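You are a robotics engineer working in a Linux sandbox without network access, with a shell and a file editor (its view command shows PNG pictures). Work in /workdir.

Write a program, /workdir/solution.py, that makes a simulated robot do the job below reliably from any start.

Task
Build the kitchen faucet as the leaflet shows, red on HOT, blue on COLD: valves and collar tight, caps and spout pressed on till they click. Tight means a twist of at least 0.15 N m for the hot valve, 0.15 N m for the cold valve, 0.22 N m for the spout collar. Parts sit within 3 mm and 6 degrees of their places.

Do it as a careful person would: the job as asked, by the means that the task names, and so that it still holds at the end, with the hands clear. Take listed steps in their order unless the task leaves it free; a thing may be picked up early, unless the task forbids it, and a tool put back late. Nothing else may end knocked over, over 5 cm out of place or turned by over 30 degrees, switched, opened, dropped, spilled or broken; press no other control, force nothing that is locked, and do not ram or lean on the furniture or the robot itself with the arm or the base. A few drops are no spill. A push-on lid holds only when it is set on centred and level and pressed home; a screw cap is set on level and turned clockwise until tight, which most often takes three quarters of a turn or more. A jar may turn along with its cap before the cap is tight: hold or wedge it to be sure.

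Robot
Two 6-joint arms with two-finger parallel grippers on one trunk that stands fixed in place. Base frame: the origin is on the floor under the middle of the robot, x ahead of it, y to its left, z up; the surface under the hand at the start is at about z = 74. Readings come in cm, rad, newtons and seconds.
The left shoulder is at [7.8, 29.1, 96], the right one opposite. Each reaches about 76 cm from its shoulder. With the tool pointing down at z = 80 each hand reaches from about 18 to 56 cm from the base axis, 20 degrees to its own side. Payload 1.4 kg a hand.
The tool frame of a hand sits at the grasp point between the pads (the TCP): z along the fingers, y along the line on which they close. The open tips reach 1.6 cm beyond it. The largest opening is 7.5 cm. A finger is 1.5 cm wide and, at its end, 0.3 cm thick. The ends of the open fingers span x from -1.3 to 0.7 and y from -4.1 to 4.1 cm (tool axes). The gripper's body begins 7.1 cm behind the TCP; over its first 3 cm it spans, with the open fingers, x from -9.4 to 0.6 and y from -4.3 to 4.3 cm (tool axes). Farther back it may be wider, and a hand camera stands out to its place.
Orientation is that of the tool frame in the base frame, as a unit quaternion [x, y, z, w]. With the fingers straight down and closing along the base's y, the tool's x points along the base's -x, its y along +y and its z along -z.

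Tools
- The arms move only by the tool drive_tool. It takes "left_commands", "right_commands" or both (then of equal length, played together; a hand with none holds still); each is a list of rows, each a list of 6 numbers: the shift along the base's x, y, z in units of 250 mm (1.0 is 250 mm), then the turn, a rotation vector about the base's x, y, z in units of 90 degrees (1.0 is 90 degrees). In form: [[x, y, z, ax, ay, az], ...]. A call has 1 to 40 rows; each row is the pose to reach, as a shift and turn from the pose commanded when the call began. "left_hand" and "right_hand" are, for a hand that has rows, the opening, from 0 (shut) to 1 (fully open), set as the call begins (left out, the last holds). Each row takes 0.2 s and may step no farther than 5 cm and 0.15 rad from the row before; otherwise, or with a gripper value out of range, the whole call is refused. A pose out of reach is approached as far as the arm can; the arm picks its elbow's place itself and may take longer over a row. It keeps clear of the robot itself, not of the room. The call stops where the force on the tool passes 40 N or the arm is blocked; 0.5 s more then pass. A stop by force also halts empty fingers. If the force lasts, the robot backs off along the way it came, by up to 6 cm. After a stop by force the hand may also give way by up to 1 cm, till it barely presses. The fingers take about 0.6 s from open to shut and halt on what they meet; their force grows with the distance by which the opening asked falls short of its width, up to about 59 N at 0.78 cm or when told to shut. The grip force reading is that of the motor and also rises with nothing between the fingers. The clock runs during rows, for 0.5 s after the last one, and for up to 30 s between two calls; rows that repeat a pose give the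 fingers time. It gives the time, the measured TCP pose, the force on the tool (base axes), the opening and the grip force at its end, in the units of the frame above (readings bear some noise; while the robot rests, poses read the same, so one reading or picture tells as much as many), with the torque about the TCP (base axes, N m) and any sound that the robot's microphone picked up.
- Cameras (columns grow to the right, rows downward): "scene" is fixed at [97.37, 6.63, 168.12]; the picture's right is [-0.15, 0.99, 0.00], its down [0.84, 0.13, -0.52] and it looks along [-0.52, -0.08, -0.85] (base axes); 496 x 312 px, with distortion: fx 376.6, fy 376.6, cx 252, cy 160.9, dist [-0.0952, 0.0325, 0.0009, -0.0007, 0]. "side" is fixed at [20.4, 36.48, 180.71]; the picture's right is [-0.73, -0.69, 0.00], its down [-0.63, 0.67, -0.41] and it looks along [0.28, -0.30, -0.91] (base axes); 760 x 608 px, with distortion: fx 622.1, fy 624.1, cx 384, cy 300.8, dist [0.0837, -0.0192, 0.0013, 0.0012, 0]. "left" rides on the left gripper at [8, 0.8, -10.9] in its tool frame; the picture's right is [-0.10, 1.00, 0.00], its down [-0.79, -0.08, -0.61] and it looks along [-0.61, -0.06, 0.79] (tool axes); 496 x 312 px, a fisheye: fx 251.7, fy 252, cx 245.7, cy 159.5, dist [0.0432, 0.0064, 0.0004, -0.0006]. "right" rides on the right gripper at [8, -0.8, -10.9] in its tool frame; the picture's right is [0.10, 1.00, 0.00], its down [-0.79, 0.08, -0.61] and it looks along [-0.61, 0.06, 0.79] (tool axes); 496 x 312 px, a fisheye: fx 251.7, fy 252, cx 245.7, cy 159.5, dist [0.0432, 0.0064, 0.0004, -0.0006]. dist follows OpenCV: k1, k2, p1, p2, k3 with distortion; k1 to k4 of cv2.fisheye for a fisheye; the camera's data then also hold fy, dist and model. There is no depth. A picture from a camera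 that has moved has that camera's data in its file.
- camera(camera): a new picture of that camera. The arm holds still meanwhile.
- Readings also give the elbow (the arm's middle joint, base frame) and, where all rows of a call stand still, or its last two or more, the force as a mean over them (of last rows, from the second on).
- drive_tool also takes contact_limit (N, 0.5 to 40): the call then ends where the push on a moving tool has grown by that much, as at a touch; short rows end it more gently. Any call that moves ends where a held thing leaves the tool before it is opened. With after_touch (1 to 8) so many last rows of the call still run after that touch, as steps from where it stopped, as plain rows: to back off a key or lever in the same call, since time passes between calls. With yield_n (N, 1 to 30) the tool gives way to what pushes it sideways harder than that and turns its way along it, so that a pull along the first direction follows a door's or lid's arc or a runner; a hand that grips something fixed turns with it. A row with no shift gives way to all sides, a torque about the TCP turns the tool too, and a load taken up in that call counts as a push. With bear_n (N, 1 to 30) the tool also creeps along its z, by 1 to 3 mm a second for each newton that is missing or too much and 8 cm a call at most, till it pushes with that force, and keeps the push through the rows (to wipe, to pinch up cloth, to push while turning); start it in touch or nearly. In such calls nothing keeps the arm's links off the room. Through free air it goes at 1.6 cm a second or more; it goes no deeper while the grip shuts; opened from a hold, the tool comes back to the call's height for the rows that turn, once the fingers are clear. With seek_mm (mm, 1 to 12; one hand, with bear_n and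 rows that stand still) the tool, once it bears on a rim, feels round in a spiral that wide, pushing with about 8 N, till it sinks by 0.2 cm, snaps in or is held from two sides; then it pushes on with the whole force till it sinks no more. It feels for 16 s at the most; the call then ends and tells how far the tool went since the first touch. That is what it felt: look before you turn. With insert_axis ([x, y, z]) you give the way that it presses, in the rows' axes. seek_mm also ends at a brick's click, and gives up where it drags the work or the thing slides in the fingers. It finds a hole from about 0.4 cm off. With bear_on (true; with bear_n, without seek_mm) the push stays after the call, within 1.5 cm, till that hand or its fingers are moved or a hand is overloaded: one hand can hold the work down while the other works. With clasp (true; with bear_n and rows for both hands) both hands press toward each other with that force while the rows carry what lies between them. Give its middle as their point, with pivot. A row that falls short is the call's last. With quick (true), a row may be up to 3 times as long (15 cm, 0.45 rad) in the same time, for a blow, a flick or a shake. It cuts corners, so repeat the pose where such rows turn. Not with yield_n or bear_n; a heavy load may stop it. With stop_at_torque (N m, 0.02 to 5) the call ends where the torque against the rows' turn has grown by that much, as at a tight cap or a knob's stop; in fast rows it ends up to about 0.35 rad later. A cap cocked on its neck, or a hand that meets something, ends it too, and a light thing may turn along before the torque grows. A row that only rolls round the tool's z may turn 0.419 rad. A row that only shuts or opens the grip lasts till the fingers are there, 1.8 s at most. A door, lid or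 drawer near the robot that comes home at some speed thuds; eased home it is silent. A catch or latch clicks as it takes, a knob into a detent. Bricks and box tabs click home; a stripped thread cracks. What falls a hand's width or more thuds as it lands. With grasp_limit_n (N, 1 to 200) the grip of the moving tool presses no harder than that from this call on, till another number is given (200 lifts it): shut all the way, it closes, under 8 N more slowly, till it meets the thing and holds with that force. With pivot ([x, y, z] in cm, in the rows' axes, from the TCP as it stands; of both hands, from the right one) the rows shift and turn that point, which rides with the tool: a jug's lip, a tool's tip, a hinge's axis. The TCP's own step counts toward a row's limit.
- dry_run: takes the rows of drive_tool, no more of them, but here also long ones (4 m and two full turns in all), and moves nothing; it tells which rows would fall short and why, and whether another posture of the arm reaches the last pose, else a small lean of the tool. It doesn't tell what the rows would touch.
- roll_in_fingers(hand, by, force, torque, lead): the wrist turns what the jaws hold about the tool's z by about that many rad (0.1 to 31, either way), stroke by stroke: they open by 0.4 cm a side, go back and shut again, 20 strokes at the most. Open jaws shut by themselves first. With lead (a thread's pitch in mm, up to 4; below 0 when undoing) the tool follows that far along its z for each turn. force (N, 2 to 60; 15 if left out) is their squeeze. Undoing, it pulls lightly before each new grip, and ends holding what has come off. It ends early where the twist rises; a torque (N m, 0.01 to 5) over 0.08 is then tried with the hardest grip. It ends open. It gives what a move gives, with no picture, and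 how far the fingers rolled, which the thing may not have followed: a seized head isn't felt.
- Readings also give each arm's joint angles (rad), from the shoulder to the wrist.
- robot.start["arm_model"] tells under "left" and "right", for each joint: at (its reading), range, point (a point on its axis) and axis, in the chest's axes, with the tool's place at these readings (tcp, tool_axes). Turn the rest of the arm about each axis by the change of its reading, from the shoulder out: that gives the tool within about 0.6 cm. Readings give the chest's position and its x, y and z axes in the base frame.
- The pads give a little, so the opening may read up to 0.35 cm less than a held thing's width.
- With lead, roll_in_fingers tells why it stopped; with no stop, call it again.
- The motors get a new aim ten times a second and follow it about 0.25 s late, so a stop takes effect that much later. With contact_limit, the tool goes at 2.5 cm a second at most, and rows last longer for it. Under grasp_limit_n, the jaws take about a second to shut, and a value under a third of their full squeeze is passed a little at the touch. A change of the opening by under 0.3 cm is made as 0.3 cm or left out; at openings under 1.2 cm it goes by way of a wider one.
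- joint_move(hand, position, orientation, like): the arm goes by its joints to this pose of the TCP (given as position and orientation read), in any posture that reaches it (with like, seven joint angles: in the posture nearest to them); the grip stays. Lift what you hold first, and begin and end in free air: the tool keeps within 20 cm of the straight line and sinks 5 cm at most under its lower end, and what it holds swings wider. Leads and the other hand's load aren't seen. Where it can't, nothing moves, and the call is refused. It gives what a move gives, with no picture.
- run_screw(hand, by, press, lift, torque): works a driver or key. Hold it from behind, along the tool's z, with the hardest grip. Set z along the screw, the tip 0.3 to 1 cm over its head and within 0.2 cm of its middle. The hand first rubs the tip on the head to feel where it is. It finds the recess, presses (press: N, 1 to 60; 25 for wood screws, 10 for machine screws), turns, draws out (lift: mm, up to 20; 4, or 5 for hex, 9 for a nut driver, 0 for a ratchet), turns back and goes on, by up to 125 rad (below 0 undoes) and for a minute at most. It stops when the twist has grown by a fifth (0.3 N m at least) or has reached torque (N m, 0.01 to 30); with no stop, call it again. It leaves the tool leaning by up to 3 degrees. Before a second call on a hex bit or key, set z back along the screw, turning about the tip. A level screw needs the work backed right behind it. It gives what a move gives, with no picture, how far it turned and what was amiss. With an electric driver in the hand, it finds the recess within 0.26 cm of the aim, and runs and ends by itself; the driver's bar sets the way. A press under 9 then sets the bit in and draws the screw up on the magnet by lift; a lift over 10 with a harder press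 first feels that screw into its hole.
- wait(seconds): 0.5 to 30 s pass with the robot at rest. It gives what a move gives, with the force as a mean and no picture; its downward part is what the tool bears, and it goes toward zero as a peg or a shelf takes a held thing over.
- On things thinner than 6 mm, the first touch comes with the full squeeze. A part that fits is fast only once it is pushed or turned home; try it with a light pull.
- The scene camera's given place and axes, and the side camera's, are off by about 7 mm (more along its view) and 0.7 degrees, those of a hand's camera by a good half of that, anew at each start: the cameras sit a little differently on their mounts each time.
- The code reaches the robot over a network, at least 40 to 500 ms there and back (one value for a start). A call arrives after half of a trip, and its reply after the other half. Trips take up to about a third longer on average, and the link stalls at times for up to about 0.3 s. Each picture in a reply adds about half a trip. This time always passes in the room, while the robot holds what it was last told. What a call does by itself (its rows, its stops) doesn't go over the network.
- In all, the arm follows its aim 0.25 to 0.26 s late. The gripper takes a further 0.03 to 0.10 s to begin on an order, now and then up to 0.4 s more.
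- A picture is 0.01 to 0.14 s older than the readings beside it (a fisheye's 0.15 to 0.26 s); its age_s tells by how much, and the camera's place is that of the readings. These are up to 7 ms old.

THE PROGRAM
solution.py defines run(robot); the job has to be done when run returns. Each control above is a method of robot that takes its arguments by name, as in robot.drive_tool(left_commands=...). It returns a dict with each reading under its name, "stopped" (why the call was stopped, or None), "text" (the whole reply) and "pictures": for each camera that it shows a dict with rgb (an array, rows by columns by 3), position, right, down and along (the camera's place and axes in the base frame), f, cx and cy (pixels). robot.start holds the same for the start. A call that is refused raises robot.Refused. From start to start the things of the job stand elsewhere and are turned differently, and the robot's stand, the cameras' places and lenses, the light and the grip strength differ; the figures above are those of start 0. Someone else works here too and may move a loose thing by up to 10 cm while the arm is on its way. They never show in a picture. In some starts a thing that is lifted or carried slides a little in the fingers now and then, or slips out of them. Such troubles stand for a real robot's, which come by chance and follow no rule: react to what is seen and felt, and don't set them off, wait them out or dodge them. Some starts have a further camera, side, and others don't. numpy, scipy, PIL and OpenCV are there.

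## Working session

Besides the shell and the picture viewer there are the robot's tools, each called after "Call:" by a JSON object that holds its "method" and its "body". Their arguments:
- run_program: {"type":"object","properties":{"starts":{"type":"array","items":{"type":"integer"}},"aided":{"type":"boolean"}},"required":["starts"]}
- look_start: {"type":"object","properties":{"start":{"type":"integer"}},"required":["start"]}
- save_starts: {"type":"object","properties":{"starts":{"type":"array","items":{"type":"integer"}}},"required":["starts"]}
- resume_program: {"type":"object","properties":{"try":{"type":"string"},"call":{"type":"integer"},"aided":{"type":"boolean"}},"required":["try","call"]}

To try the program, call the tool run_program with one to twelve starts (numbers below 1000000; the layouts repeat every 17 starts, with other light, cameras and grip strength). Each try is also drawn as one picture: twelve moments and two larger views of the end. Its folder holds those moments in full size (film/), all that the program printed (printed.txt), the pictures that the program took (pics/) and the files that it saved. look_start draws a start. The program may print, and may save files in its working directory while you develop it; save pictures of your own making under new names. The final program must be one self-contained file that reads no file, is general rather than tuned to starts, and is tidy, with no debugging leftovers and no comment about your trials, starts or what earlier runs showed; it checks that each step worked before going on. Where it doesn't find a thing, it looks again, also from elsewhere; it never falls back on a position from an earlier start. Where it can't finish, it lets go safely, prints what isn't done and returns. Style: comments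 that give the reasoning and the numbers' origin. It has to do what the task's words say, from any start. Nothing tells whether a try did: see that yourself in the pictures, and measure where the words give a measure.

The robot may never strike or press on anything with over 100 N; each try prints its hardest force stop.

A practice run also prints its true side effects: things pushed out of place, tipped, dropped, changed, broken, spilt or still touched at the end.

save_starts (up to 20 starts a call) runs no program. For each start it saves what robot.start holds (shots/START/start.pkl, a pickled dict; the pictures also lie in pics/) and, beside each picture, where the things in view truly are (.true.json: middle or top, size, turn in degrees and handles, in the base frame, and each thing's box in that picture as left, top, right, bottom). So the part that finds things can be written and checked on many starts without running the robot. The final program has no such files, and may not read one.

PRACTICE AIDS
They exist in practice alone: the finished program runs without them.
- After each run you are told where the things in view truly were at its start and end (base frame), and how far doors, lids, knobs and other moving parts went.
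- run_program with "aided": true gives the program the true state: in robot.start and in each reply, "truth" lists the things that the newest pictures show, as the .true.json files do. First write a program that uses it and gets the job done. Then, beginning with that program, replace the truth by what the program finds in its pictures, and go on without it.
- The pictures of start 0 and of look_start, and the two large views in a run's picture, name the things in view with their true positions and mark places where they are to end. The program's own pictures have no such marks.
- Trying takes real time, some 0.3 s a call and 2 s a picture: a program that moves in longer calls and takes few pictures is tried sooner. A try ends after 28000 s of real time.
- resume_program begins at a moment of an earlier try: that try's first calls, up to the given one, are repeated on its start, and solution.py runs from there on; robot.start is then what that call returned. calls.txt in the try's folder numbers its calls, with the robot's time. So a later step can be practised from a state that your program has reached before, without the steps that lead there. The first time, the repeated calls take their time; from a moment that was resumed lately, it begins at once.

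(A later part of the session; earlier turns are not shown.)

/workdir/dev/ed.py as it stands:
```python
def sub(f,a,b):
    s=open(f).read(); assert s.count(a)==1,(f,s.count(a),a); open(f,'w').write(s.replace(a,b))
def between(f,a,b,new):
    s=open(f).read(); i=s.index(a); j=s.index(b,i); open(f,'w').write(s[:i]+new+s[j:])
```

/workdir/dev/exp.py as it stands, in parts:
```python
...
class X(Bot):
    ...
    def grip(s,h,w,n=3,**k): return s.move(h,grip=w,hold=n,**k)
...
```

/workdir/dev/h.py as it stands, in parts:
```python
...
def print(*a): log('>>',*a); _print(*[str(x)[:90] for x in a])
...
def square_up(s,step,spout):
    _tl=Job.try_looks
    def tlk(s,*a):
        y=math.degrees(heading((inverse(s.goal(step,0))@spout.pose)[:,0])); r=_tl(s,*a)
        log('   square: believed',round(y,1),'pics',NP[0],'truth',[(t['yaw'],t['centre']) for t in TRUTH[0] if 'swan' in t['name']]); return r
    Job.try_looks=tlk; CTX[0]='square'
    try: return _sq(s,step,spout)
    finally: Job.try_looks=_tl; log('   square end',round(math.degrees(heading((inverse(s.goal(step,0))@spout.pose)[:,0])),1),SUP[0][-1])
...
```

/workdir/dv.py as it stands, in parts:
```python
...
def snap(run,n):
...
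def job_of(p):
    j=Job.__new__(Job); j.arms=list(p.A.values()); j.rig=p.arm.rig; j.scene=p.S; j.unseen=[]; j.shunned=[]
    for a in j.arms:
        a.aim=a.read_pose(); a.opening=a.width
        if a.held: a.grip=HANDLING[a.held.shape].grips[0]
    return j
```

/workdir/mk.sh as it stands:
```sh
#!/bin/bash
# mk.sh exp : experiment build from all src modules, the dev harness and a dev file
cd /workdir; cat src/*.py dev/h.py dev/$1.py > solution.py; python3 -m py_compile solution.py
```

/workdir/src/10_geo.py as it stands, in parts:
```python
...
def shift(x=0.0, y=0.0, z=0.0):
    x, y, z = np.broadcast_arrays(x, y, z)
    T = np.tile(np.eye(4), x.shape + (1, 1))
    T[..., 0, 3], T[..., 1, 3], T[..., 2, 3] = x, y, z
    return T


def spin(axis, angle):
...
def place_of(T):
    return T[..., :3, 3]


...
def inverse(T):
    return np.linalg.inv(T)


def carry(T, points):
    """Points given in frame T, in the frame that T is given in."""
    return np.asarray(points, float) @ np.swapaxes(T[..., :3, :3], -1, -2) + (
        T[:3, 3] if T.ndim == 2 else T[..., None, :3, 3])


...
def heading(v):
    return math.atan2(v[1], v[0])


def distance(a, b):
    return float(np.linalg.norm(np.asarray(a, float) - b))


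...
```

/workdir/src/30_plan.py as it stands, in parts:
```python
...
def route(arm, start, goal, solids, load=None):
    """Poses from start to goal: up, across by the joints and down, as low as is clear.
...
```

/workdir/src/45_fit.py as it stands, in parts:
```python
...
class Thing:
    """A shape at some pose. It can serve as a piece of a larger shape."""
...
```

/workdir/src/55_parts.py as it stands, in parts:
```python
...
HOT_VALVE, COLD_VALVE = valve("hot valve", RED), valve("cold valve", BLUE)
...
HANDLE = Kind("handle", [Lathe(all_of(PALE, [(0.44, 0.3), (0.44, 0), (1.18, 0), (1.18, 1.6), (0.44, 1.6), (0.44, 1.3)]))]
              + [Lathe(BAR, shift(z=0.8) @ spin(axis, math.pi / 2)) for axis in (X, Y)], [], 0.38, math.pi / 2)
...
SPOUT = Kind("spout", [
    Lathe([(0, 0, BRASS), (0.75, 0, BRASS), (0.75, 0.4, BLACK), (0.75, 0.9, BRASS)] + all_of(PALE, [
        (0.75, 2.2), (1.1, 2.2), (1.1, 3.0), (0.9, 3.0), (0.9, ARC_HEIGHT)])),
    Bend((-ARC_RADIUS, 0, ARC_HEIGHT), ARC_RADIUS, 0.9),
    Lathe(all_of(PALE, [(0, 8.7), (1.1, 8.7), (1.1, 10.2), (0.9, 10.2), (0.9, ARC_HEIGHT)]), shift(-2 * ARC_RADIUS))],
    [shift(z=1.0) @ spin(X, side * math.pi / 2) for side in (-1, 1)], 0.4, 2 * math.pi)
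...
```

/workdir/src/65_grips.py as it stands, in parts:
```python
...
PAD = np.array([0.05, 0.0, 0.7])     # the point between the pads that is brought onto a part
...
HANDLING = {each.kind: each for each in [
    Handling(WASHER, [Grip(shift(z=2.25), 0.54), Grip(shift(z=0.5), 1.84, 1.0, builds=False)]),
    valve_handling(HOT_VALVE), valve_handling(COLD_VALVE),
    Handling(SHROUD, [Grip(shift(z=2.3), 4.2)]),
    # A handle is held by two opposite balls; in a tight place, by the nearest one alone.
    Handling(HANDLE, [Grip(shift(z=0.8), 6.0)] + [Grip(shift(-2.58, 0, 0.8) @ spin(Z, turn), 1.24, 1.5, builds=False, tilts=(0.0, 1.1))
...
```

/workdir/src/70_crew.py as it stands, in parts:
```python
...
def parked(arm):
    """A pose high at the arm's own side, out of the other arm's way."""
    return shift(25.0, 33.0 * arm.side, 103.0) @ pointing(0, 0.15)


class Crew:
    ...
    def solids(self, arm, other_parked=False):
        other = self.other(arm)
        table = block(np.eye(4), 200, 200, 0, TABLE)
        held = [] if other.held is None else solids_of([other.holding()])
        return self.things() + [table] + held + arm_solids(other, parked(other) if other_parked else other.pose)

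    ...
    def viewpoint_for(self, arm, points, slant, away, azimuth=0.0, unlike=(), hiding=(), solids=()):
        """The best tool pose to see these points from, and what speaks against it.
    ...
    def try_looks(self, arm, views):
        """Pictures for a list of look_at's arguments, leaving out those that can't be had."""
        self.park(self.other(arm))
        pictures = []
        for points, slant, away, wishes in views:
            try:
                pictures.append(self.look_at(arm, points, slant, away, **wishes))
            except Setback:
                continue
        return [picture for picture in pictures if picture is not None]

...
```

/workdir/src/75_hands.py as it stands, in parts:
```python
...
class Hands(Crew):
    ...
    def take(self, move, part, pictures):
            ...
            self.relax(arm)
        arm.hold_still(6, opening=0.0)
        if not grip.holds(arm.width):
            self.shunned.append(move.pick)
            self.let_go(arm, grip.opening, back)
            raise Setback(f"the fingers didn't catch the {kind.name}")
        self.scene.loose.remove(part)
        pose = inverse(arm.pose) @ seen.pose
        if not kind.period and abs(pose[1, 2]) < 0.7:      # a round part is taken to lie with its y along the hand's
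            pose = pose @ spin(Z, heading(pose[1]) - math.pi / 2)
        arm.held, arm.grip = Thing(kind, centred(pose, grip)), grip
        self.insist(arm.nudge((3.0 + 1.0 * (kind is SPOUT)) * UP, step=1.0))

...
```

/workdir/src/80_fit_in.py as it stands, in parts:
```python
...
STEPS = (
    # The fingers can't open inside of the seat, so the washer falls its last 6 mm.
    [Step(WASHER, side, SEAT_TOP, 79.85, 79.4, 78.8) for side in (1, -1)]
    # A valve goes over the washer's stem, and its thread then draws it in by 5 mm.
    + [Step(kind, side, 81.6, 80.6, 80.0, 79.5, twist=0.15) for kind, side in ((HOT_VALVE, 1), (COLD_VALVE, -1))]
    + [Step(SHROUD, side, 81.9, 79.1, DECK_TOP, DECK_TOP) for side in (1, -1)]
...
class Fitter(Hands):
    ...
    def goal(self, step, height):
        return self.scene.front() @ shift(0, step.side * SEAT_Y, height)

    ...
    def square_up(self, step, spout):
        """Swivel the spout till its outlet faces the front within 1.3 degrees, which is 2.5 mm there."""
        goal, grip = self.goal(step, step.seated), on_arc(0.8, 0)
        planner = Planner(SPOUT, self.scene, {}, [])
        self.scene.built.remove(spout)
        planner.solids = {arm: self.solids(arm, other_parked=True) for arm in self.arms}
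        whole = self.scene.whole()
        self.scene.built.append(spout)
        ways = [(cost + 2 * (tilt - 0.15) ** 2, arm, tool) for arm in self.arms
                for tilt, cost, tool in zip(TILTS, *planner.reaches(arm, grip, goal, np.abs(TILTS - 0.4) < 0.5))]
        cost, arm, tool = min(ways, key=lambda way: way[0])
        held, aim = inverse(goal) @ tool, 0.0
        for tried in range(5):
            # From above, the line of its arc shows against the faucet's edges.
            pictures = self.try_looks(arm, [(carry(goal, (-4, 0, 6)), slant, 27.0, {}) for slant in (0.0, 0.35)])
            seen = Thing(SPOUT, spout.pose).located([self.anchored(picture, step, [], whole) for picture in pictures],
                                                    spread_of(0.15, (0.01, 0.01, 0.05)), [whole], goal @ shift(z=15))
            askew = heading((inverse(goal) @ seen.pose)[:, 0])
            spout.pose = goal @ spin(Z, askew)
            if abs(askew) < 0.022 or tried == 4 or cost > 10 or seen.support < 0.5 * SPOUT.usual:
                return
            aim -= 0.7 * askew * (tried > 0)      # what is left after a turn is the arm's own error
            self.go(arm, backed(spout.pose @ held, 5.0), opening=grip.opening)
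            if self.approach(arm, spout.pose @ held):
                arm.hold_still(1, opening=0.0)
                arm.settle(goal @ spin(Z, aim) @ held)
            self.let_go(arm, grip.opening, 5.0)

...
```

```bash
cd /workdir && python3 - <<'E'
exec(open('dev/ed.py').read())
sub('src/75_hands.py','''        if not kind.period and abs(pose[1, 2]) < 0.7:      # a round part is taken to lie with its y along the hand's
            pose = pose @ spin(Z, heading(pose[1]) - math.pi / 2)
''','''        if kind.period:      # of its like turns, the one that has the grip's place at the pads
            pose = min(pose @ spin(Z, np.arange(0, 6.2, kind.period)), key=lambda pose: distance(carry(pose, place_of(grip.place)), PAD))
        elif abs(pose[1, 2]) < 0.7:      # a round part is taken to lie with its y along the hand's
            pose = pose @ spin(Z, heading(pose[1]) - math.pi / 2)
''')
E
python3 - <<'E'
from dv import *
pose=shift(1,2,3); grip=HANDLING[HANDLE].grips[1]
for kind in (HANDLE,SPOUT,HOT_VALVE):
    print(min(pose @ spin(Z, np.arange(0, 6.2, kind.period)), key=lambda pose: distance(carry(pose, place_of(grip.place)), PAD)).shape)
# dry check of square_up
p=snap('027_start2',int(sorted(glob.glob('runs/027_start2/snap*'))[-1][-8:-4])); j=job_of(p); S=j.scene
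print([q.shape.name for q in S.built],[q.shape.name for q in S.loose])
step=STEPS[-1]; spout=Thing(SPOUT,j.goal(step,step.seated)); S.built.append(spout)
def tl_(arm,views):
    for v in views: t,c=j.viewpoint_for(arm,np.reshape(v[0],(-1,3)),v[1],v[2]); print(arm.name,place_of(t),round(c,2))
    return [p]
j.try_looks=tl_
j.go=lambda arm,g,**k: print('go',place_of(g),route(arm,parked(arm),g,j.solids(arm,True))[1])
j.approach=lambda a,g: False
j.let_go=lambda *a: None
j.square_up(step,spout); print(math.degrees(heading((inverse(j.goal(step,0))@spout.pose)[:,0])))
E
./mk.sh g3
```

```text
(4, 4)
(4, 4)
(4, 4)
['washer', 'washer', 'hot valve', 'cold valve', 'shroud', 'shroud', 'handle', 'handle', 'hot cap', 'cold cap', 'seal', 'collar'] []
right [ 31.56  -6.16 102.48] 0.32
right [ 31.56  -6.16 102.48] 0.06
go [ 27.98  -5.33 101.55] -0.7999999999999998
right [ 31.56  -6.16 102.48] 0.32
right [ 31.56  -6.16 102.48] 0.06
go [ 27.98  -5.37 101.55] -0.7999999999999998
right [ 31.56  -6.16 102.48] 0.32
right [ 31.56  -6.16 102.48] 0.06
go [ 27.98  -5.37 101.55] -0.7999999999999998
right [ 31.56  -6.16 102.48] 0.32
right [ 31.56  -6.16 102.48] 0.06
go [ 27.98  -5.37 101.55] -0.7999999999999998
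right [ 31.56  -6.16 102.48] 0.32
right [ 31.56  -6.16 102.48] 0.06
2.855032659092573
```

```bash
cd /workdir && python3 - <<'E'
exec(open('dev/ed.py').read())
sub('src/80_fit_in.py','''            pictures = self.try_looks(arm, [(carry(goal, (-4, 0, 6)), slant, 27.0, {}) for slant in (0.0, 0.35)])
''','''            pictures = []
            for _ in range(2):
                pictures += self.try_looks(arm, [(carry(goal, (-4, 0, 6)), 0.1, 27.0, {"unlike": pictures})])
''')
E
./mk.sh g3
```

```text
(no output)
```

Call:
{"method": "run_program", "body": {"starts": [17,18,21,23,25,26,27,28,29,30,31,32], "aided": true}}

```text
start 17: the program ran to its end; ended at 2063 s after 1216 calls; force stops 0; side effects: none; picture: runs/028_start17/film.png
truly, at the start (base frame, cm): jumper washer middle [47.2, 17.1, 75.4], turned 38.0 degrees; valve shroud middle [60.0, 43.0, 76.6], turned -166.0 degrees; cross handle middle [33.1, -19.2, 74.8], turned -92.0 degrees; jumper washer middle [49.6, 31.9, 75.4], turned 157.0 degrees; valve shroud middle [33.9, 35.2, 76.6], turned 42.0 degrees; cross handle middle [63.7, 2.5, 74.8], turned -162.0 degrees; spout seal middle [54.6, -19.0, 74.2], turned -76.0 degrees; hot valve middle [69.2, 14.2, 75.3], turned 27.0 degrees; hot index cap middle [58.4, -18.9, 74.8], turned 150.0 degrees; cold valve middle [29.1, 17.0, 75.3], turned 100.0 degrees; cold index cap middle [32.6, -4.6, 74.8], turned 77.0 degrees; spout collar middle [40.0, 24.6, 75.7], turned -15.0 degrees; swan neck spout middle [60.7, -36.0, 83.5], turned -78.0 degrees; valve board middle [56.5, 29.0, 75.2], turned -90.0 degrees; spout board middle [59.2, -33.2, 75.6], turned -78.0 degrees
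truly, at the end (base frame, cm): jumper washer middle [53.5, -10.2, 80.2], turned 9.0 degrees; valve shroud middle [53.5, 10.1, 81.0], turned 165.0 degrees; cross handle middle [53.5, -10.2, 84.4], turned -92.0 degrees; valve shroud middle [53.5, -10.2, 81.0], turned -62.0 degrees; cross handle middle [53.5, 10.2, 84.4], turned 179.0 degrees; spout seal middle [54.3, -0.4, 79.9], turned -1.0 degrees; hot valve middle [53.5, 10.1, 82.8], turned -180.0 degrees; hot index cap middle [53.5, 10.1, 86.0], turned -172.0 degrees; cold valve middle [53.5, -10.2, 82.8], turned 133.0 degrees; cold index cap middle [53.5, -10.2, 86.0], turned 63.0 degrees; spout collar middle [40.0, 24.6, 75.7], turned -15.0 degrees; swan neck spout middle [60.7, -36.0, 83.5], turned -78.0 degrees; valve board middle [56.6, 29.0, 75.2], turned -90.0 degrees; spout board middle [59.2, -33.2, 75.6], turned -78.0 degrees
truly, parts that move: tea box lid turns from 0 (shut) to 150 (open) degrees: -0 at the start, -0 to -0 on the way, -0 at the end
Setback: stopped in row 21 (right hand): the held thing left the tool; the commanded pose 
Setback: stopped in row 9 (left hand): the held thing left the tool; the commanded pose is
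Setback: the hot cap doesn't show where it should
Setback: the hot cap isn't where it was
Setback: the seal doesn't sit well
Giving up: dev: too many searches
Not done: seal, collar, spout

start 18: the program ran to its end; ended at 2146 s after 1555 calls; force stops 0; side effects: none; picture: runs/028_start18/film.png
truly, at the start (base frame, cm): jumper washer middle [34.0, 16.5, 75.4], turned -165.0 degrees; valve shroud middle [40.4, 27.2, 76.6], turned -21.0 degrees; cross handle middle [37.8, -12.5, 74.8], turned -20.0 degrees; jumper washer middle [68.9, 29.7, 75.4], turned -19.0 degrees; valve shroud middle [37.7, 40.7, 76.6], turned 148.0 degrees; cross handle middle [28.1, 0.1, 74.8], turned -65.0 degrees; spout seal middle [52.1, -17.0, 74.2], turned 128.0 degrees; hot valve middle [39.9, -1.2, 75.3], turned -70.0 degrees; hot index cap middle [35.3, 8.7, 74.8], turned -102.0 degrees; cold valve middle [32.4, 23.8, 75.3], turned 109.0 degrees; cold index cap middle [41.8, 18.1, 74.8], turned 132.0 degrees; spout collar middle [27.0, -11.0, 75.7], turned 59.0 degrees; swan neck spout middle [44.0, -35.0, 83.5], turned -87.0 degrees; valve board middle [51.5, 29.0, 75.2], turned -90.0 degrees; spout board middle [43.0, -32.0, 75.6], turned -87.0 degrees
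truly, at the end (base frame, cm): jumper washer middle [48.5, -10.2, 80.2], turned -162.0 degrees; valve shroud middle [48.6, -10.2, 81.0], turned -62.0 degrees; cross handle middle [48.5, -10.1, 84.4], turned -1.0 degrees; jumper washer middle [48.4, 10.2, 80.2], turned -46.0 degrees; valve shroud middle [48.5, 10.2, 81.0], turned 105.0 degrees; cross handle middle [48.5, 10.2, 84.4], turned -2.0 degrees; spout seal middle [48.5, 0.0, 78.6], turned -161.0 degrees; hot index cap middle [48.5, 10.2, 86.0], turned -90.0 degrees; cold valve middle [48.5, -10.2, 82.8], turned 134.0 degrees; cold index cap middle [48.5, -10.2, 86.0], turned 115.0 degrees; spout collar middle [48.5, 0.0, 81.3], turned 166.0 degrees; swan neck spout middle [43.0, 0.0, 90.1], turned -90.0 degrees; spout board middle [42.8, -32.1, 75.6], turned -87.0 degrees; valve board middle [51.5, 29.0, 75.2], turned -90.0 degrees
Setback: the cold washer doesn't go in
Setback: the hot cap doesn't show where it should
Setback: the hot cap isn't where it was
Setback: stopped in row 4 (left hand): the held thing left the tool; the commanded pose is
The faucet is built.

start 21: the program ran to its end; ended at 2413 s after 1391 calls; force stops 2, the hardest at 44 N; side effects: none; picture: runs/028_start21/film.png
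truly, at the start (base frame, cm): jumper washer middle [42.2, 32.3, 75.4], turned -42.0 degrees; valve shroud middle [20.2, 29.6, 76.6], turned -154.0 degrees; cross handle middle [30.8, -10.5, 74.8], turned 91.0 degrees; jumper washer middle [29.0, 23.8, 75.4], turned 175.0 degrees; valve shroud middle [33.4, 0.0, 76.6], turned -96.0 degrees; cross handle middle [28.7, 13.7, 74.8], turned 176.0 degrees; spout seal middle [25.0, -2.7, 74.2], turned -153.0 degrees; hot valve middle [61.9, 40.0, 75.3], turned 169.0 degrees; hot index cap middle [56.9, 5.2, 74.8], turned -58.0 degrees; cold valve middle [58.5, 11.2, 75.3], turned -167.0 degrees; cold index cap middle [20.2, 7.6, 74.8], turned -137.0 degrees; spout collar middle [55.1, 20.5, 75.7], turned -83.0 degrees; swan neck spout middle [39.9, -31.2, 83.5], turned -75.0 degrees; spout board middle [38.3, -28.5, 75.6], turned -75.0 degrees; valve board middle [53.6, 34.4, 75.2], turned -105.0 degrees
truly, at the end (base frame, cm): jumper washer middle [43.5, 15.1, 80.2], turned -53.0 degrees; valve shroud middle [43.4, 15.2, 81.0], turned -93.0 degrees; cross handle middle [43.5, -5.2, 84.4], turned 88.0 degrees; jumper washer middle [43.5, -5.2, 80.2], turned -168.0 degrees; valve shroud middle [43.5, -5.2, 81.0], turned -110.0 degrees; cross handle middle [43.5, 15.1, 84.4], turned -89.0 degrees; spout seal middle [43.5, 5.1, 78.6], turned -115.0 degrees; hot index cap middle [43.5, 15.2, 86.0], turned -120.0 degrees; cold valve middle [43.5, -5.2, 82.8], turned 24.0 degrees; cold index cap middle [43.5, -5.2, 86.0], turned 148.0 degrees; spout collar middle [43.5, 5.0, 81.3], turned 33.0 degrees; swan neck spout middle [38.0, 5.0, 90.1], turned -90.0 degrees; spout board middle [38.1, -28.6, 75.6], turned -75.0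 degrees; valve board middle [53.6, 34.4, 75.2], turned -105.0 degrees
Setback: stopped in row 7 (left hand): the held thing left the tool; the commanded pose is
Setback: the hot cap can't be made out in the hand
Setback: stopped in row 2 (left hand): the force on the tool passed its limit at 44 N (the
Setback: stopped in row 2 (left hand): the force on the tool passed its limit at 43 N (the
Setback: stopped in row 4 (left hand): the held thing left the tool; the commanded pose is
The faucet is built.

start 23: the program ran to its end; ended at 1842 s after 1206 calls; force stops 0; side effects: none; picture: runs/028_start23/film.png
truly, at the start (base frame, cm): jumper washer middle [57.0, 44.5, 75.4], turned 66.0 degrees; valve shroud middle [35.1, 39.2, 76.6], turned 4.0 degrees; cross handle middle [36.5, 7.5, 74.8], turned -141.0 degrees; jumper washer middle [42.5, 17.6, 75.4], turned 160.0 degrees; valve shroud middle [46.4, -4.2, 76.6], turned -47.0 degrees; cross handle middle [33.3, -5.7, 74.8], turned 163.0 degrees; spout seal middle [28.7, -19.2, 74.8], turned 45.0 degrees; hot valve middle [64.9, 36.6, 75.3], turned -123.0 degrees; hot index cap middle [43.1, 44.1, 74.8], turned 73.0 degrees; cold valve middle [51.7, 25.9, 75.4], turned -115.0 degrees; cold index cap middle [41.4, 32.8, 74.8], turned 35.0 degrees; spout collar middle [34.5, 27.1, 75.7], turned -7.0 degrees; swan neck spout middle [40.9, -26.7, 83.5], turned -89.0 degrees; spout board middle [40.0, -23.7, 75.6], turned -89.0 degrees; valve board middle [54.8, 33.2, 75.2], turned -96.0 degrees
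truly, at the end (base frame, cm): valve shroud middle [53.6, 15.1, 81.0], turned -28.0 degrees; cross handle middle [53.5, 15.2, 84.4], turned -88.0 degrees; jumper washer middle [53.5, -5.2, 80.2], turned 143.0 degrees; valve shroud middle [53.5, -5.2, 81.0], turned -17.0 degrees; cross handle middle [53.5, -5.2, 84.4], turned 90.0 degrees; spout seal middle [53.5, 5.0, 78.6], turned 71.0 degrees; hot valve middle [53.5, 15.1, 82.8], turned -106.0 degrees; hot index cap middle [53.5, 15.1, 86.0], turned 44.0 degrees; cold valve middle [53.5, -5.2, 82.8], turned 164.0 degrees; cold index cap middle [53.5, -5.2, 86.0], turned 1.0 degrees; spout collar middle [53.5, 5.0, 81.3], turned 141.0 degrees; swan neck spout middle [48.0, 4.9, 90.1], turned -89.0 degrees; spout board middle [40.0, -23.9, 75.6], turned -89.0 degrees; valve board middle [54.8, 33.2, 75.2], turned -96.0 degrees
The faucet is built.

start 25: the program ran to its end; ended at 1663 s after 863 calls; force stops 0; side effects: none; picture: runs/028_start25/film.png
truly, at the start (base frame, cm): jumper washer middle [18.7, 13.6, 75.4], turned -109.0 degrees; valve shroud middle [24.8, 47.0, 76.6], turned 26.0 degrees; cross handle middle [25.3, -31.0, 74.8], turned -173.0 degrees; jumper washer middle [23.4, 30.3, 75.4], turned -149.0 degrees; valve shroud middle [25.1, 18.7, 76.6], turned 65.0 degrees; cross handle middle [21.3, -9.8, 74.8], turned -75.0 degrees; spout seal middle [25.7, -7.0, 74.2], turned -61.0 degrees; hot valve middle [49.5, 36.1, 75.3], turned -97.0 degrees; hot index cap middle [24.4, 1.5, 74.8], turned 110.0 degrees; cold valve middle [42.0, 44.6, 75.3], turned 12.0 degrees; cold index cap middle [21.1, 39.2, 74.8], turned -131.0 degrees; spout collar middle [30.3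, 8.2, 75.7], turned -168.0 degrees; swan neck spout middle [47.4, -27.2, 83.5], turned -91.0 degrees; valve board middle [41.5, 34.0, 75.2], turned -90.0 degrees; spout board middle [46.6, -24.2, 75.6], turned -91.0 degrees; faucet leaflet middle [65.2, 18.0, 87.3], turned -93.0 degrees
truly, at the end (base frame, cm): jumper washer middle [38.5, -5.1, 80.2], turned -107.0 degrees; valve shroud middle [38.5, 15.2, 81.0], turned 13.0 degrees; cross handle middle [38.5, -5.2, 84.4], turned -91.0 degrees; valve shroud middle [38.6, -5.2, 81.0], turned 94.0 degrees; cross handle middle [38.5, 15.2, 84.4], turned -180.0 degrees; spout seal middle [25.7, -7.0, 74.2], turned -61.0 degrees; hot valve middle [38.5, 15.2, 82.8], turned 134.0 degrees; hot index cap middle [38.5, 15.2, 86.0], turned -147.0 degrees; cold valve middle [38.5, -5.2, 82.8], turned 104.0 degrees; cold index cap middle [38.5, -5.2, 86.0], turned 49.0 degrees; spout collar middle [30.3, 8.2, 75.7], turned -168.0 degrees; swan neck spout middle [47.4, -27.2, 83.5], turned -91.0 degrees; valve board middle [41.5, 34.0, 75.2], turned -90.0 degrees; spout board middle [46.6, -24.2, 75.6], turned -91.0 degrees
Setback: the hot cap isn't where it was
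Setback: no clear way was found
Setback: no clear way was found
Setback: no clear way was found
Setback: no clear way was found
Setback: no clear way was found
Setback: no clear way was found
Setback: no clear way was found
Giving up: it went wrong too often
Not done: seal, collar, spout

start 26: the program ran to its end; ended at 1332 s after 872 calls; force stops 0; side effects: none; picture: runs/028_start26/film.png
truly, at the start (base frame, cm): jumper washer middle [50.8, 26.3, 75.4], turned 63.0 degrees; valve shroud middle [65.6, 29.7, 76.6], turned 126.0 degrees; cross handle middle [45.7, 4.2, 74.8], turned -41.0 degrees; jumper washer middle [35.9, 44.5, 75.4], turned -3.0 degrees; valve shroud middle [36.1, 0.7, 76.6], turned -171.0 degrees; cross handle middle [40.1, -9.1, 74.8], turned 46.0 degrees; spout seal middle [64.6, 0.2, 74.2], turned 58.0 degrees; hot valve middle [51.8, 44.4, 76.3], turned 130.0 degrees; hot index cap middle [30.7, 10.0, 74.8], turned 178.0 degrees; cold valve middle [28.9, 32.4, 75.3], turned 156.0 degrees; cold index cap middle [67.1, 15.8, 74.8], turned 175.0 degrees; spout collar middle [37.1, 9.8, 75.7], turned -113.0 degrees; swan neck spout middle [52.7, -29.6, 83.5], turned -105.0 degrees; valve board middle [53.9, 38.6, 75.2], turned -110.0 degrees; spout board middle [52.7, -26.5, 75.6], turned -105.0 degrees
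truly, at the end (base frame, cm): jumper washer middle [53.5, -5.2, 80.2], turned 31.0 degrees; valve shroud middle [53.6, 15.1, 81.0], turned 114.0 degrees; cross handle middle [53.5, 15.1, 84.4], turned 1.0 degrees; jumper washer middle [53.5, 15.2, 80.2], turned -52.0 degrees; valve shroud middle [53.5, -5.2, 81.0], turned 175.0 degrees; cross handle middle [53.5, -5.2, 84.4], turned 0.0 degrees; spout seal middle [64.6, 0.2, 74.2], turned 58.0 degrees; hot valve middle [53.5, 15.1, 82.8], turned -128.0 degrees; hot index cap middle [53.5, 15.1, 86.0], turned -150.0 degrees; cold index cap middle [53.5, -5.2, 86.0], turned 163.0 degrees; spout collar middle [37.1, 9.8, 75.7], turned -113.0 degrees; swan neck spout middle [52.7, -29.6, 83.5], turned -105.0 degrees; valve board middle [53.9, 38.6, 75.2], turned -110.0 degrees; spout board middle [52.7, -26.5, 75.6], turned -105.0 degrees
Setback: no clear way was found
Setback: no clear way was found
Setback: no clear way was found
Setback: no clear way was found
Setback: no clear way was found
Setback: no clear way was found
Setback: no clear way was found
Giving up: it went wrong too often
Not done: seal, collar, spout

start 27: the program ran to its end; ended at 1742 s after 1148 calls; force stops 0; side effects: none; picture: runs/028_start27/film.png
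truly, at the start (base frame, cm): jumper washer middle [32.0, 41.0, 75.4], turned -57.0 degrees; valve shroud middle [31.6, 26.7, 76.6], turned 129.0 degrees; cross handle middle [25.6, -4.4, 74.8], turned 21.0 degrees; jumper washer middle [39.6, 43.2, 75.4], turned 109.0 degrees; valve shroud middle [38.7, -2.0, 76.6], turned 15.0 degrees; cross handle middle [28.7, -22.4, 74.8], turned -145.0 degrees; spout seal middle [59.3, -13.6, 75.0], turned -171.0 degrees; hot valve middle [46.1, 29.7, 76.3], turned -145.0 degrees; hot index cap middle [59.4, 1.2, 74.8], turned -168.0 degrees; cold valve middle [52.6, 24.7, 75.4], turned -101.0 degrees; cold index cap middle [32.5, 18.1, 74.8], turned -171.0 degrees; spout collar middle [35.2, 9.2, 75.7], turned -156.0 degrees; swan neck spout middle [57.6, -24.9, 83.5], turned -86.0 degrees; valve board middle [50.7, 32.5, 75.2], turned -101.0 degrees; spout board middle [56.6, -22.0, 75.6], turned -86.0 degrees
truly, at the end (base frame, cm): jumper washer middle [48.5, -5.2, 80.2], turned -147.0 degrees; valve shroud middle [48.5, 15.1, 81.0], turned 117.0 degrees; cross handle middle [48.5, 15.1, 84.4], turned 88.0 degrees; jumper washer middle [48.5, 15.2, 80.2], turned 82.0 degrees; valve shroud middle [48.5, -5.2, 81.0], turned 0.0 degrees; cross handle middle [48.5, -5.2, 84.4], turned 177.0 degrees; spout seal middle [48.5, 5.1, 78.6], turned -158.0 degrees; hot valve middle [48.5, 15.2, 82.8], turned 61.0 degrees; hot index cap middle [48.5, 15.2, 86.0], turned -154.0 degrees; cold valve middle [48.5, -5.2, 82.8], turned -150.0 degrees; cold index cap middle [48.5, -5.2, 86.0], turned 157.0 degrees; spout collar middle [48.5, 5.0, 81.3], turned 154.0 degrees; swan neck spout middle [43.0, 5.0, 90.1], turned -90.0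 degrees; valve board middle [49.8, 32.3, 75.2], turned -98.0 degrees; spout board middle [56.4, -22.4, 75.6], turned -88.0 degrees
Setback: the handle doesn't show where it should
The faucet is built.

start 28: the program ran to its end; ended at 2085 s after 1483 calls; force stops 0; side effects: none; picture: runs/028_start28/film.png
truly, at the start (base frame, cm): jumper washer middle [44.9, 21.3, 75.4], turned -151.0 degrees; valve shroud middle [33.2, 27.0, 76.6], turned -96.0 degrees; cross handle middle [40.1, -14.9, 74.8], turned 51.0 degrees; jumper washer middle [38.8, 24.4, 75.4], turned -149.0 degrees; valve shroud middle [39.2, 4.6, 76.6], turned -147.0 degrees; cross handle middle [36.1, -28.9, 74.8], turned 1.0 degrees; spout seal middle [70.9, -34.3, 74.9], turned 156.0 degrees; hot valve middle [39.8, 32.0, 75.3], turned -80.0 degrees; hot index cap middle [57.6, 20.1, 74.8], turned -42.0 degrees; cold valve middle [65.5, 39.5, 75.4], turned 83.0 degrees; cold index cap middle [32.6, -10.9, 74.8], turned -58.0 degrees; spout collar middle [35.6, -3.0, 75.7], turned 130.0 degrees; swan neck spout middle [63.1, -30.1, 83.5], turned -80.0 degrees; valve board middle [61.9, 31.3, 75.2], turned -97.0 degrees
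truly, at the end (base frame, cm): jumper washer middle [53.5, -10.1, 80.2], turned -76.0 degrees; valve shroud middle [53.5, 10.1, 81.0], turned -109.0 degrees; cross handle middle [53.5, 10.1, 84.4], turned 89.0 degrees; jumper washer middle [53.5, 10.1, 80.2], turned -161.0 degrees; valve shroud middle [53.5, -10.1, 81.0], turned -165.0 degrees; cross handle middle [53.5, -10.2, 84.4], turned 2.0 degrees; spout seal middle [53.5, 0.0, 78.6], turned -141.0 degrees; hot valve middle [53.5, 10.2, 82.8], turned 123.0 degrees; hot index cap middle [53.5, 10.2, 86.0], turned -55.0 degrees; cold valve middle [53.5, -10.2, 82.8], turned -2.0 degrees; cold index cap middle [53.5, -10.2, 86.0], turned -56.0 degrees; spout collar middle [53.5, 0.0, 81.3], turned -175.0 degrees; swan neck spout middle [48.0, 0.1, 90.1], turned -91.0 degrees
truly, parts that move: tea box lid turns from 0 (shut) to 150 (open) degrees: -0 at the start, -0 to -0 on the way, -0 at the end
Setback: stopped in row 7 (left hand): the held thing left the tool; the commanded pose is
Setback: the hot valve doesn't show where it should
Setback: the hot valve isn't where it was
The faucet is built.

start 29: the program ran to its end; ended at 1218 s after 702 calls; force stops 0; side effects: mixer shroud on the floor; picture: runs/028_start29/film.png
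truly, at the start (base frame, cm): jumper washer middle [37.3, 24.4, 75.4], turned 73.0 degrees; valve shroud middle [39.2, 15.4, 76.6], turned 154.0 degrees; cross handle middle [33.7, -3.9, 74.8], turned -87.0 degrees; jumper washer middle [40.1, 41.8, 75.4], turned 43.0 degrees; valve shroud middle [44.4, 2.9, 76.6], turned 134.0 degrees; cross handle middle [42.5, -9.3, 74.8], turned 22.0 degrees; spout seal middle [48.1, -24.4, 75.2], turned 166.0 degrees; hot valve middle [42.8, 25.8, 75.3], turned 89.0 degrees; hot index cap middle [38.4, 4.3, 74.8], turned 133.0 degrees; cold valve middle [31.1, 16.5, 75.3], turned 171.0 degrees; cold index cap middle [60.7, 22.4, 74.8], turned -74.0 degrees; spout collar middle [65.0, -13.9, 75.7], turned -117.0 degrees; swan neck spout middle [49.3, -31.5, 83.5], turned -86.0 degrees; spout board middle [48.2, -28.6, 75.6], turned -86.0 degrees; valve board middle [56.5, 34.0, 75.2], turned -90.0 degrees
truly, at the end (base frame, cm): jumper washer middle [53.5, -5.2, 80.2], turned 55.0 degrees; valve shroud middle [-59.9, 43.4, 2.6], turned 138.0 degrees; cross handle middle [33.7, -3.9, 74.8], turned -87.0 degrees; jumper washer middle [53.5, 15.2, 80.2], turned 13.0 degrees; valve shroud middle [53.5, 15.1, 81.0], turned 149.0 degrees; cross handle middle [42.5, -9.3, 74.8], turned 22.0 degrees; spout seal middle [48.1, -24.4, 75.2], turned 166.0 degrees; hot valve middle [53.5, 15.1, 82.8], turned 166.0 degrees; hot index cap middle [38.4, 4.3, 74.8], turned 133.0 degrees; cold valve middle [53.5, -5.2, 82.8], turned -30.0 degrees; cold index cap middle [60.7, 22.4, 74.8], turned -74.0 degrees; spout collar middle [65.0, -13.9, 75.7], turned -117.0 degrees; swan neck spout middle [49.3, -31.5, 83.5], turned -86.0 degrees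; spout board middle [48.2, -28.6, 75.6], turned -86.0 degrees; valve board middle [56.5, 34.0, 75.2], turned -90.0 degrees
Setback: stopped in row 4 (left hand): the held thing left the tool; the commanded pose is
Setback: stopped in row 6 (left hand): the held thing left the tool; the commanded pose is
Setback: the shroud doesn't show where it should
Giving up: dev: too many searches
Not done: cold shroud, hot handle, cold handle, hot cap, cold cap, seal, collar, spout

start 30: the program ran to its end; ended at 1832 s after 1190 calls; force stops 0; side effects: none; picture: runs/028_start30/film.png
truly, at the start (base frame, cm): jumper washer middle [59.0, 13.8, 75.4], turned -20.0 degrees; valve shroud middle [35.8, 22.9, 76.6], turned -103.0 degrees; cross handle middle [45.0, 6.2, 74.8], turned -171.0 degrees; jumper washer middle [42.1, 25.9, 75.4], turned 132.0 degrees; valve shroud middle [37.9, 36.8, 76.6], turned -150.0 degrees; cross handle middle [41.6, -16.5, 74.8], turned 32.0 degrees; spout seal middle [42.4, 0.5, 74.2], turned -100.0 degrees; hot valve middle [63.4, -7.5, 75.3], turned -25.0 degrees; hot index cap middle [38.6, -28.0, 74.8], turned -129.0 degrees; cold valve middle [28.1, 21.9, 75.3], turned -171.0 degrees; cold index cap middle [37.2, 10.1, 74.8], turned 95.0 degrees; spout collar middle [44.0, 14.1, 75.7], turned 41.0 degrees; swan neck spout middle [58.5, -41.1, 83.5], turned -105.0 degrees; valve board middle [56.5, 24.0, 75.2], turned -90.0 degrees
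truly, at the end (base frame, cm): jumper washer middle [53.5, 5.1, 80.2], turned -36.0 degrees; valve shroud middle [53.5, -15.1, 81.0], turned -157.0 degrees; cross handle middle [53.5, 5.2, 84.4], turned 179.0 degrees; jumper washer middle [53.4, -15.2, 80.2], turned 82.0 degrees; valve shroud middle [53.4, 5.2, 81.0], turned -177.0 degrees; cross handle middle [53.5, -15.2, 84.4], turned -1.0 degrees; spout seal middle [53.5, -5.0, 78.6], turned 167.0 degrees; hot valve middle [53.5, 5.1, 82.8], turned -150.0 degrees; hot index cap middle [53.5, 5.1, 86.0], turned -98.0 degrees; cold valve middle [53.5, -15.2, 82.8], turned 150.0 degrees; cold index cap middle [53.5, -15.2, 86.0], turned 51.0 degrees; spout collar middle [53.5, -5.0, 81.3], turned 150.0 degrees; swan neck spout middle [48.0, -5.2, 90.1], turned -88.0 degrees; valve board middle [56.6, 23.9, 75.2], turned -90.0 degrees; spout board middle [58.3, -37.9, 75.6], turned -105.0 degrees
Setback: stopped in row 9 (left hand): the held thing left the tool; the commanded pose is
Setback: stopped in row 18 (right hand): the held thing left the tool; the commanded pose 
The faucet is built.

start 31: the program ran to its end; ended at 2465 s after 1545 calls; force stops 0; side effects: none; picture: runs/028_start31/film.png
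truly, at the start (base frame, cm): jumper washer middle [33.4, 29.2, 75.4], turned 166.0 degrees; valve shroud middle [32.6, 20.8, 76.6], turned 109.0 degrees; cross handle middle [32.3, 3.9, 74.8], turned -94.0 degrees; jumper washer middle [53.9, 4.5, 75.4], turned -143.0 degrees; valve shroud middle [24.5, 29.7, 76.6], turned 96.0 degrees; cross handle middle [28.4, -27.7, 74.8], turned -130.0 degrees; spout seal middle [23.2, 2.8, 74.2], turned -90.0 degrees; hot valve middle [53.5, 16.0, 75.3], turned -26.0 degrees; hot index cap middle [47.9, -20.2, 74.8], turned 135.0 degrees; cold valve middle [24.4, 15.5, 75.3], turned 162.0 degrees; cold index cap middle [34.1, -7.2, 74.8], turned 60.0 degrees; spout collar middle [21.6, 8.8, 75.7], turned 173.0 degrees; swan neck spout middle [46.8, -36.5, 83.5], turned -104.0 degrees; valve board middle [46.5, 29.0, 75.2], turned -90.0 degrees; spout board middle [46.7, -33.4, 75.6], turned -104.0 degrees
truly, at the end (base frame, cm): jumper washer middle [43.5, 10.2, 80.2], turned -137.0 degrees; valve shroud middle [43.5, -10.1, 81.0], turned 96.0 degrees; cross handle middle [43.5, 10.1, 84.4], turned 1.0 degrees; jumper washer middle [43.6, -10.2, 80.2], turned -156.0 degrees; valve shroud middle [43.5, 10.2, 81.0], turned 129.0 degrees; cross handle middle [43.5, -10.2, 84.4], turned -87.0 degrees; spout seal middle [43.5, 0.0, 78.6], turned -83.0 degrees; hot valve middle [43.5, 10.2, 82.8], turned -131.0 degrees; hot index cap middle [43.5, 10.2, 86.0], turned 167.0 degrees; cold valve middle [43.5, -10.2, 82.8], turned -149.0 degrees; cold index cap middle [43.5, -10.2, 86.0], turned 49.0 degrees; spout collar middle [43.5, 0.0, 81.3], turned -9.0 degrees; swan neck spout middle [38.0, 0.0, 90.1], turned -90.0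 degrees; valve board middle [46.5, 29.0, 75.2], turned -90.0 degrees; spout board middle [46.6, -33.4, 75.6], turned -104.0 degrees
Setback: the fingers didn't catch the washer
Setback: the washer isn't where it was
Setback: stopped in row 5 (right hand): the held thing left the tool; the commanded pose i
Setback: a pose was out of reach
Setback: the spout doesn't go in
The faucet is built.

start 32: the program ran to its end; ended at 1611 s after 1113 calls; force stops 0; side effects: none; picture: runs/028_start32/film.png
truly, at the start (base frame, cm): jumper washer middle [57.2, 33.9, 75.4], turned -25.0 degrees; valve shroud middle [37.0, 34.2, 76.6], turned 122.0 degrees; cross handle middle [55.8, -7.2, 74.8], turned -117.0 degrees; jumper washer middle [24.4, 27.7, 75.4], turned 70.0 degrees; valve shroud middle [32.8, 23.4, 76.6], turned 2.0 degrees; cross handle middle [23.8, -10.5, 74.8], turned 73.0 degrees; spout seal middle [28.2, -21.1, 74.2], turned 28.0 degrees; hot valve middle [59.0, 28.7, 75.3], turned -180.0 degrees; hot index cap middle [28.9, 0.1, 74.8], turned 162.0 degrees; cold valve middle [48.0, 23.0, 76.3], turned -26.0 degrees; cold index cap middle [34.4, -13.1, 74.8], turned 2.0 degrees; spout collar middle [27.9, 13.9, 75.7], turned 33.0 degrees; swan neck spout middle [54.4, -32.5, 83.5], turned -90.0 degrees; valve board middle [45.5, 29.1, 75.2], turned -90.0 degrees; spout board middle [53.5, -29.5, 75.6], turned -90.0 degrees
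truly, at the end (base frame, cm): jumper washer middle [43.5, 10.1, 80.2], turned -55.0 degrees; valve shroud middle [43.5, 10.2, 81.0], turned 77.0 degrees; cross handle middle [43.5, 10.1, 84.4], turned -94.0 degrees; jumper washer middle [43.5, -10.1, 80.2], turned 100.0 degrees; valve shroud middle [43.5, -10.1, 81.0], turned -13.0 degrees; cross handle middle [43.5, -10.2, 84.4], turned 0.0 degrees; spout seal middle [43.5, 0.0, 78.6], turned 22.0 degrees; hot valve middle [43.5, 10.2, 82.8], turned -106.0 degrees; hot index cap middle [43.5, 10.2, 86.0], turned -169.0 degrees; cold valve middle [43.5, -10.2, 82.8], turned 164.0 degrees; cold index cap middle [43.5, -10.2, 86.0], turned -56.0 degrees; spout collar middle [43.5, 0.0, 81.3], turned 153.0 degrees; swan neck spout middle [38.0, 0.0, 90.1], turned -90.0 degrees; valve board middle [45.5, 29.1, 75.2], turned -90.0 degrees; spout board middle [53.3, -29.3, 75.6], turned -90.0 degrees
Setback: stopped in row 8 (right hand): the held thing left the tool; the commanded pose i
The faucet is built.
```

```bash
cd /workdir; for s in 25 26; do echo == $s; grep -n "" runs/028_start$s/log.txt | sed -n '/STEP seal/,$p' | head -8 | cut -c1-220; grep "next_move seal" runs/028_start$s/log.txt | head -3| cut -c1-200; done; echo == 17;  sed -n '/STEP seal/,$p' runs/028_start17/log.txt | cut -c1-250; echo == 29; sed -n '/STEP cold shroud/,$p' runs/028_start29/log.txt | cut -c1-250
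```

```text
== 25
122:[861 1646s] STEP seal
123:[861 1646s]    next_move seal left grip 1 cost 0.1 tilt 7>13 from [25.46 -6.96 74.37] rest None
124:[861 1646s]    inspect SETBACK no clear way was found
125:[861 1646s] >> Setback: no clear way was found
126:[861 1646s] STEP seal
127:[861 1646s]    next_move seal left grip 1 cost 0.1 tilt 7>13 from [25.46 -6.96 74.37] rest None
128:[861 1646s]    inspect SETBACK no clear way was found
129:[861 1646s] >> Setback: no clear way was found
[861 1646s]    next_move seal left grip 1 cost 0.1 tilt 7>13 from [25.46 -6.96 74.37] rest None
[861 1646s]    next_move seal left grip 1 cost 0.1 tilt 7>13 from [25.46 -6.96 74.37] rest None
[861 1646s]    next_move seal left grip 1 cost 0.1 tilt 7>13 from [25.46 -6.96 74.37] rest None
== 26
129:[823 1230s] STEP seal
130:[823 1230s]    next_move seal right grip 2 cost 5.0 tilt 52>45 from [64.44  2.06 74.33] rest (array([37.44, -2.89, 74.  ]), np.True_)
131:[830 1246s]    inspect pic 131 0.93 0.59/92 moved [-0.11  0.02 -0.03] err [-0.08 -0.03  0.1 ] tilt 0/0 true [64.6, 0.2, 74.2] yaw 58.0
132:[830 1246s]    next_move seal right grip 2 cost 5.2 tilt 52>45 from [64.33  2.09 74.3 ] rest (array([37.44, -2.89, 74.  ]), np.True_)
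133:[830 1246s]    take SETBACK no clear way was found
134:[830 1246s] >> Setback: no clear way was found
135:[830 1246s] STEP seal
136:[830 1246s]    next_move seal right grip 2 cost 5.2 tilt 52>45 from [64.33  2.09 74.3 ] rest (array([37.44, -2.89, 74.  ]), np.True_)
[87 118s]    next_move seal right grip 2 cost 5.0 tilt 52>45 from [64.44  2.06 74.33] rest (array([37.44, -2.89, 74.  ]), np.True_)
[823 1230s]    next_move seal right grip 2 cost 5.0 tilt 52>45 from [64.44  2.06 74.33] rest (array([37.44, -2.89, 74.  ]), np.True_)
[830 1246s]    next_move seal right grip 2 cost 5.2 tilt 52>45 from [64.33  2.09 74.3 ] rest (array([37.44, -2.89, 74.  ]), np.True_)
== 17
[923 1555s] STEP seal
[923 1555s]    next_move seal right grip 0 cost 0.8 tilt 22>25 from [ 54.17 -18.94  74.23] rest None
[930 1572s]    inspect pic 159 1.23 0.73/114 0.78/115 moved [ 0.03 -0.01 -0.07] err [ 0.09  0.04 -0.04] tilt 0/0 true [54.6, -19.0, 74.2] yaw -76.0
[930 1572s]    next_move seal right grip 0 cost 0.9 tilt 22>25 from [ 54.2  -18.95  74.16] rest None
[939 1587s]    sink 1.20 2.5 74.95/0 74.74/0 74.61/1 74.38/2 74.35/5 74.31/10 
[942 1591s]    take pic 160 0.73/114 0.78/115 0.71/117 width 0.58 force 58.7 hold [0.73 1.39 1.97]
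[948 1602s]    measure pic 162 d 0.30 off [-0.18 -0.12] z 82.53 hold [0.58 1.49 2.06] ['0.71/113 0.41/60', '0.73/115 0.42/62'] err [ 0.03  0.09 -0.07] tilt 11/10 true [53.1, 0.0, 82.8] yaw -22.0
[953 1608s]    measure pic 164 d 0.23 off [-0.01  0.04] z 81.55 hold [0.39 1.52 2.05] ['0.65/121 0.42/59'] err [ 0.09  0.14 -0.06] tilt 10/9 true [53.2, 0.1, 81.8] yaw -21.0
[966 1623s]    sink 1.26 4.0 81.36/0 81.21/0 81.16/0 80.99/-0 80.75/-0 80.60/0 80.48/0 80.32/-0 80.19/1 80.14/6 foot [-0.11  0.25]
[984 1647s]    check pic 168 False rating 0.46 ['0.06/129 0.19/122', '0.15/126 0.26/115', '0.16/119 0.18/126', '0.37/111 0.20/117'] off [-0.05  0.02  1.83] err [-0.55  0.25  0.39] tilt 37/56 true [54.1, -0.3, 80.0] yaw -1.0
[988 1655s]    approach FAILED [0.07 0.21 0.96]
[1005 1676s]    sink 1.80 8.0 80.94/1 80.94/1 80.79/-0 80.62/0 80.39/-0 80.26/1 80.03/0 79.81/0 79.68/2 79.58/1 79.47/4 79.44/7 79.40/9 
[1007 1679s]    ease_down right high [-0.82  0.58 -0.  ] tool y [-0.77  0.64  0.01] tilt 27
[1017 1691s]    check pic 172 False rating 0.36 ['0.17/106 0.12/95', '0.17/121 0.20/114', '0.18/102 0.21/107', '0.19/124 0.21/131'] off [ 0.03 -0.35  1.97] err [-0.66  0.01  0.63] tilt 36/56 true [54.3, -0.4, 79.9] yaw -1.0
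[1017 1691s] >> Setback: the seal doesn't sit well
[1045 1731s]    search pic 181 for ['seal'] near [53.26 -0.01 80.68] {'reach': np.float64(11.652271164185825)} found [] truth [('spout seal', [54.3, -0.4, 79.9], 56)]
[1045 1731s] STEP seal
[1121 1872s]    search pic 206 for ['seal'] near None {'away': 30.0} found [] truth [('spout seal', [54.3, -0.4, 79.9], 56)]
[1215 2056s]    search pic 237 for ['seal'] near None {'away': 24.0} found [] truth [('spout seal', [54.3, -0.4, 79.9], 56)]
[1215 2056s] >> Giving up: dev: too many searches
[1216 2062s] >> Not done: seal, collar, spout
[1216 2062s] END cpu 133 MB 257 pics 237
== 29
[541 914s] STEP cold shroud
[617 1049s]    search pic 118 for ['shroud'] near None {'away': 30.0} found [] truth [('valve shroud', [-59.9, 43.4, 2.6], 0), ('valve shroud', [53.5, 15.1, 81.0], 0)]
[701 1207s]    search pic 145 for ['shroud'] near None {'away': 24.0} found [] truth [('valve shroud', [-59.9, 43.4, 2.6], 0), ('valve shroud', [53.5, 15.1, 81.0], 0)]
[701 1207s] >> Giving up: dev: too many searches
[702 1218s] >> Not done: cold shroud, hot handle, cold handle, hot cap, cold cap, seal, collar, spout
[702 1218s] END cpu 91 MB 279 pics 145
```

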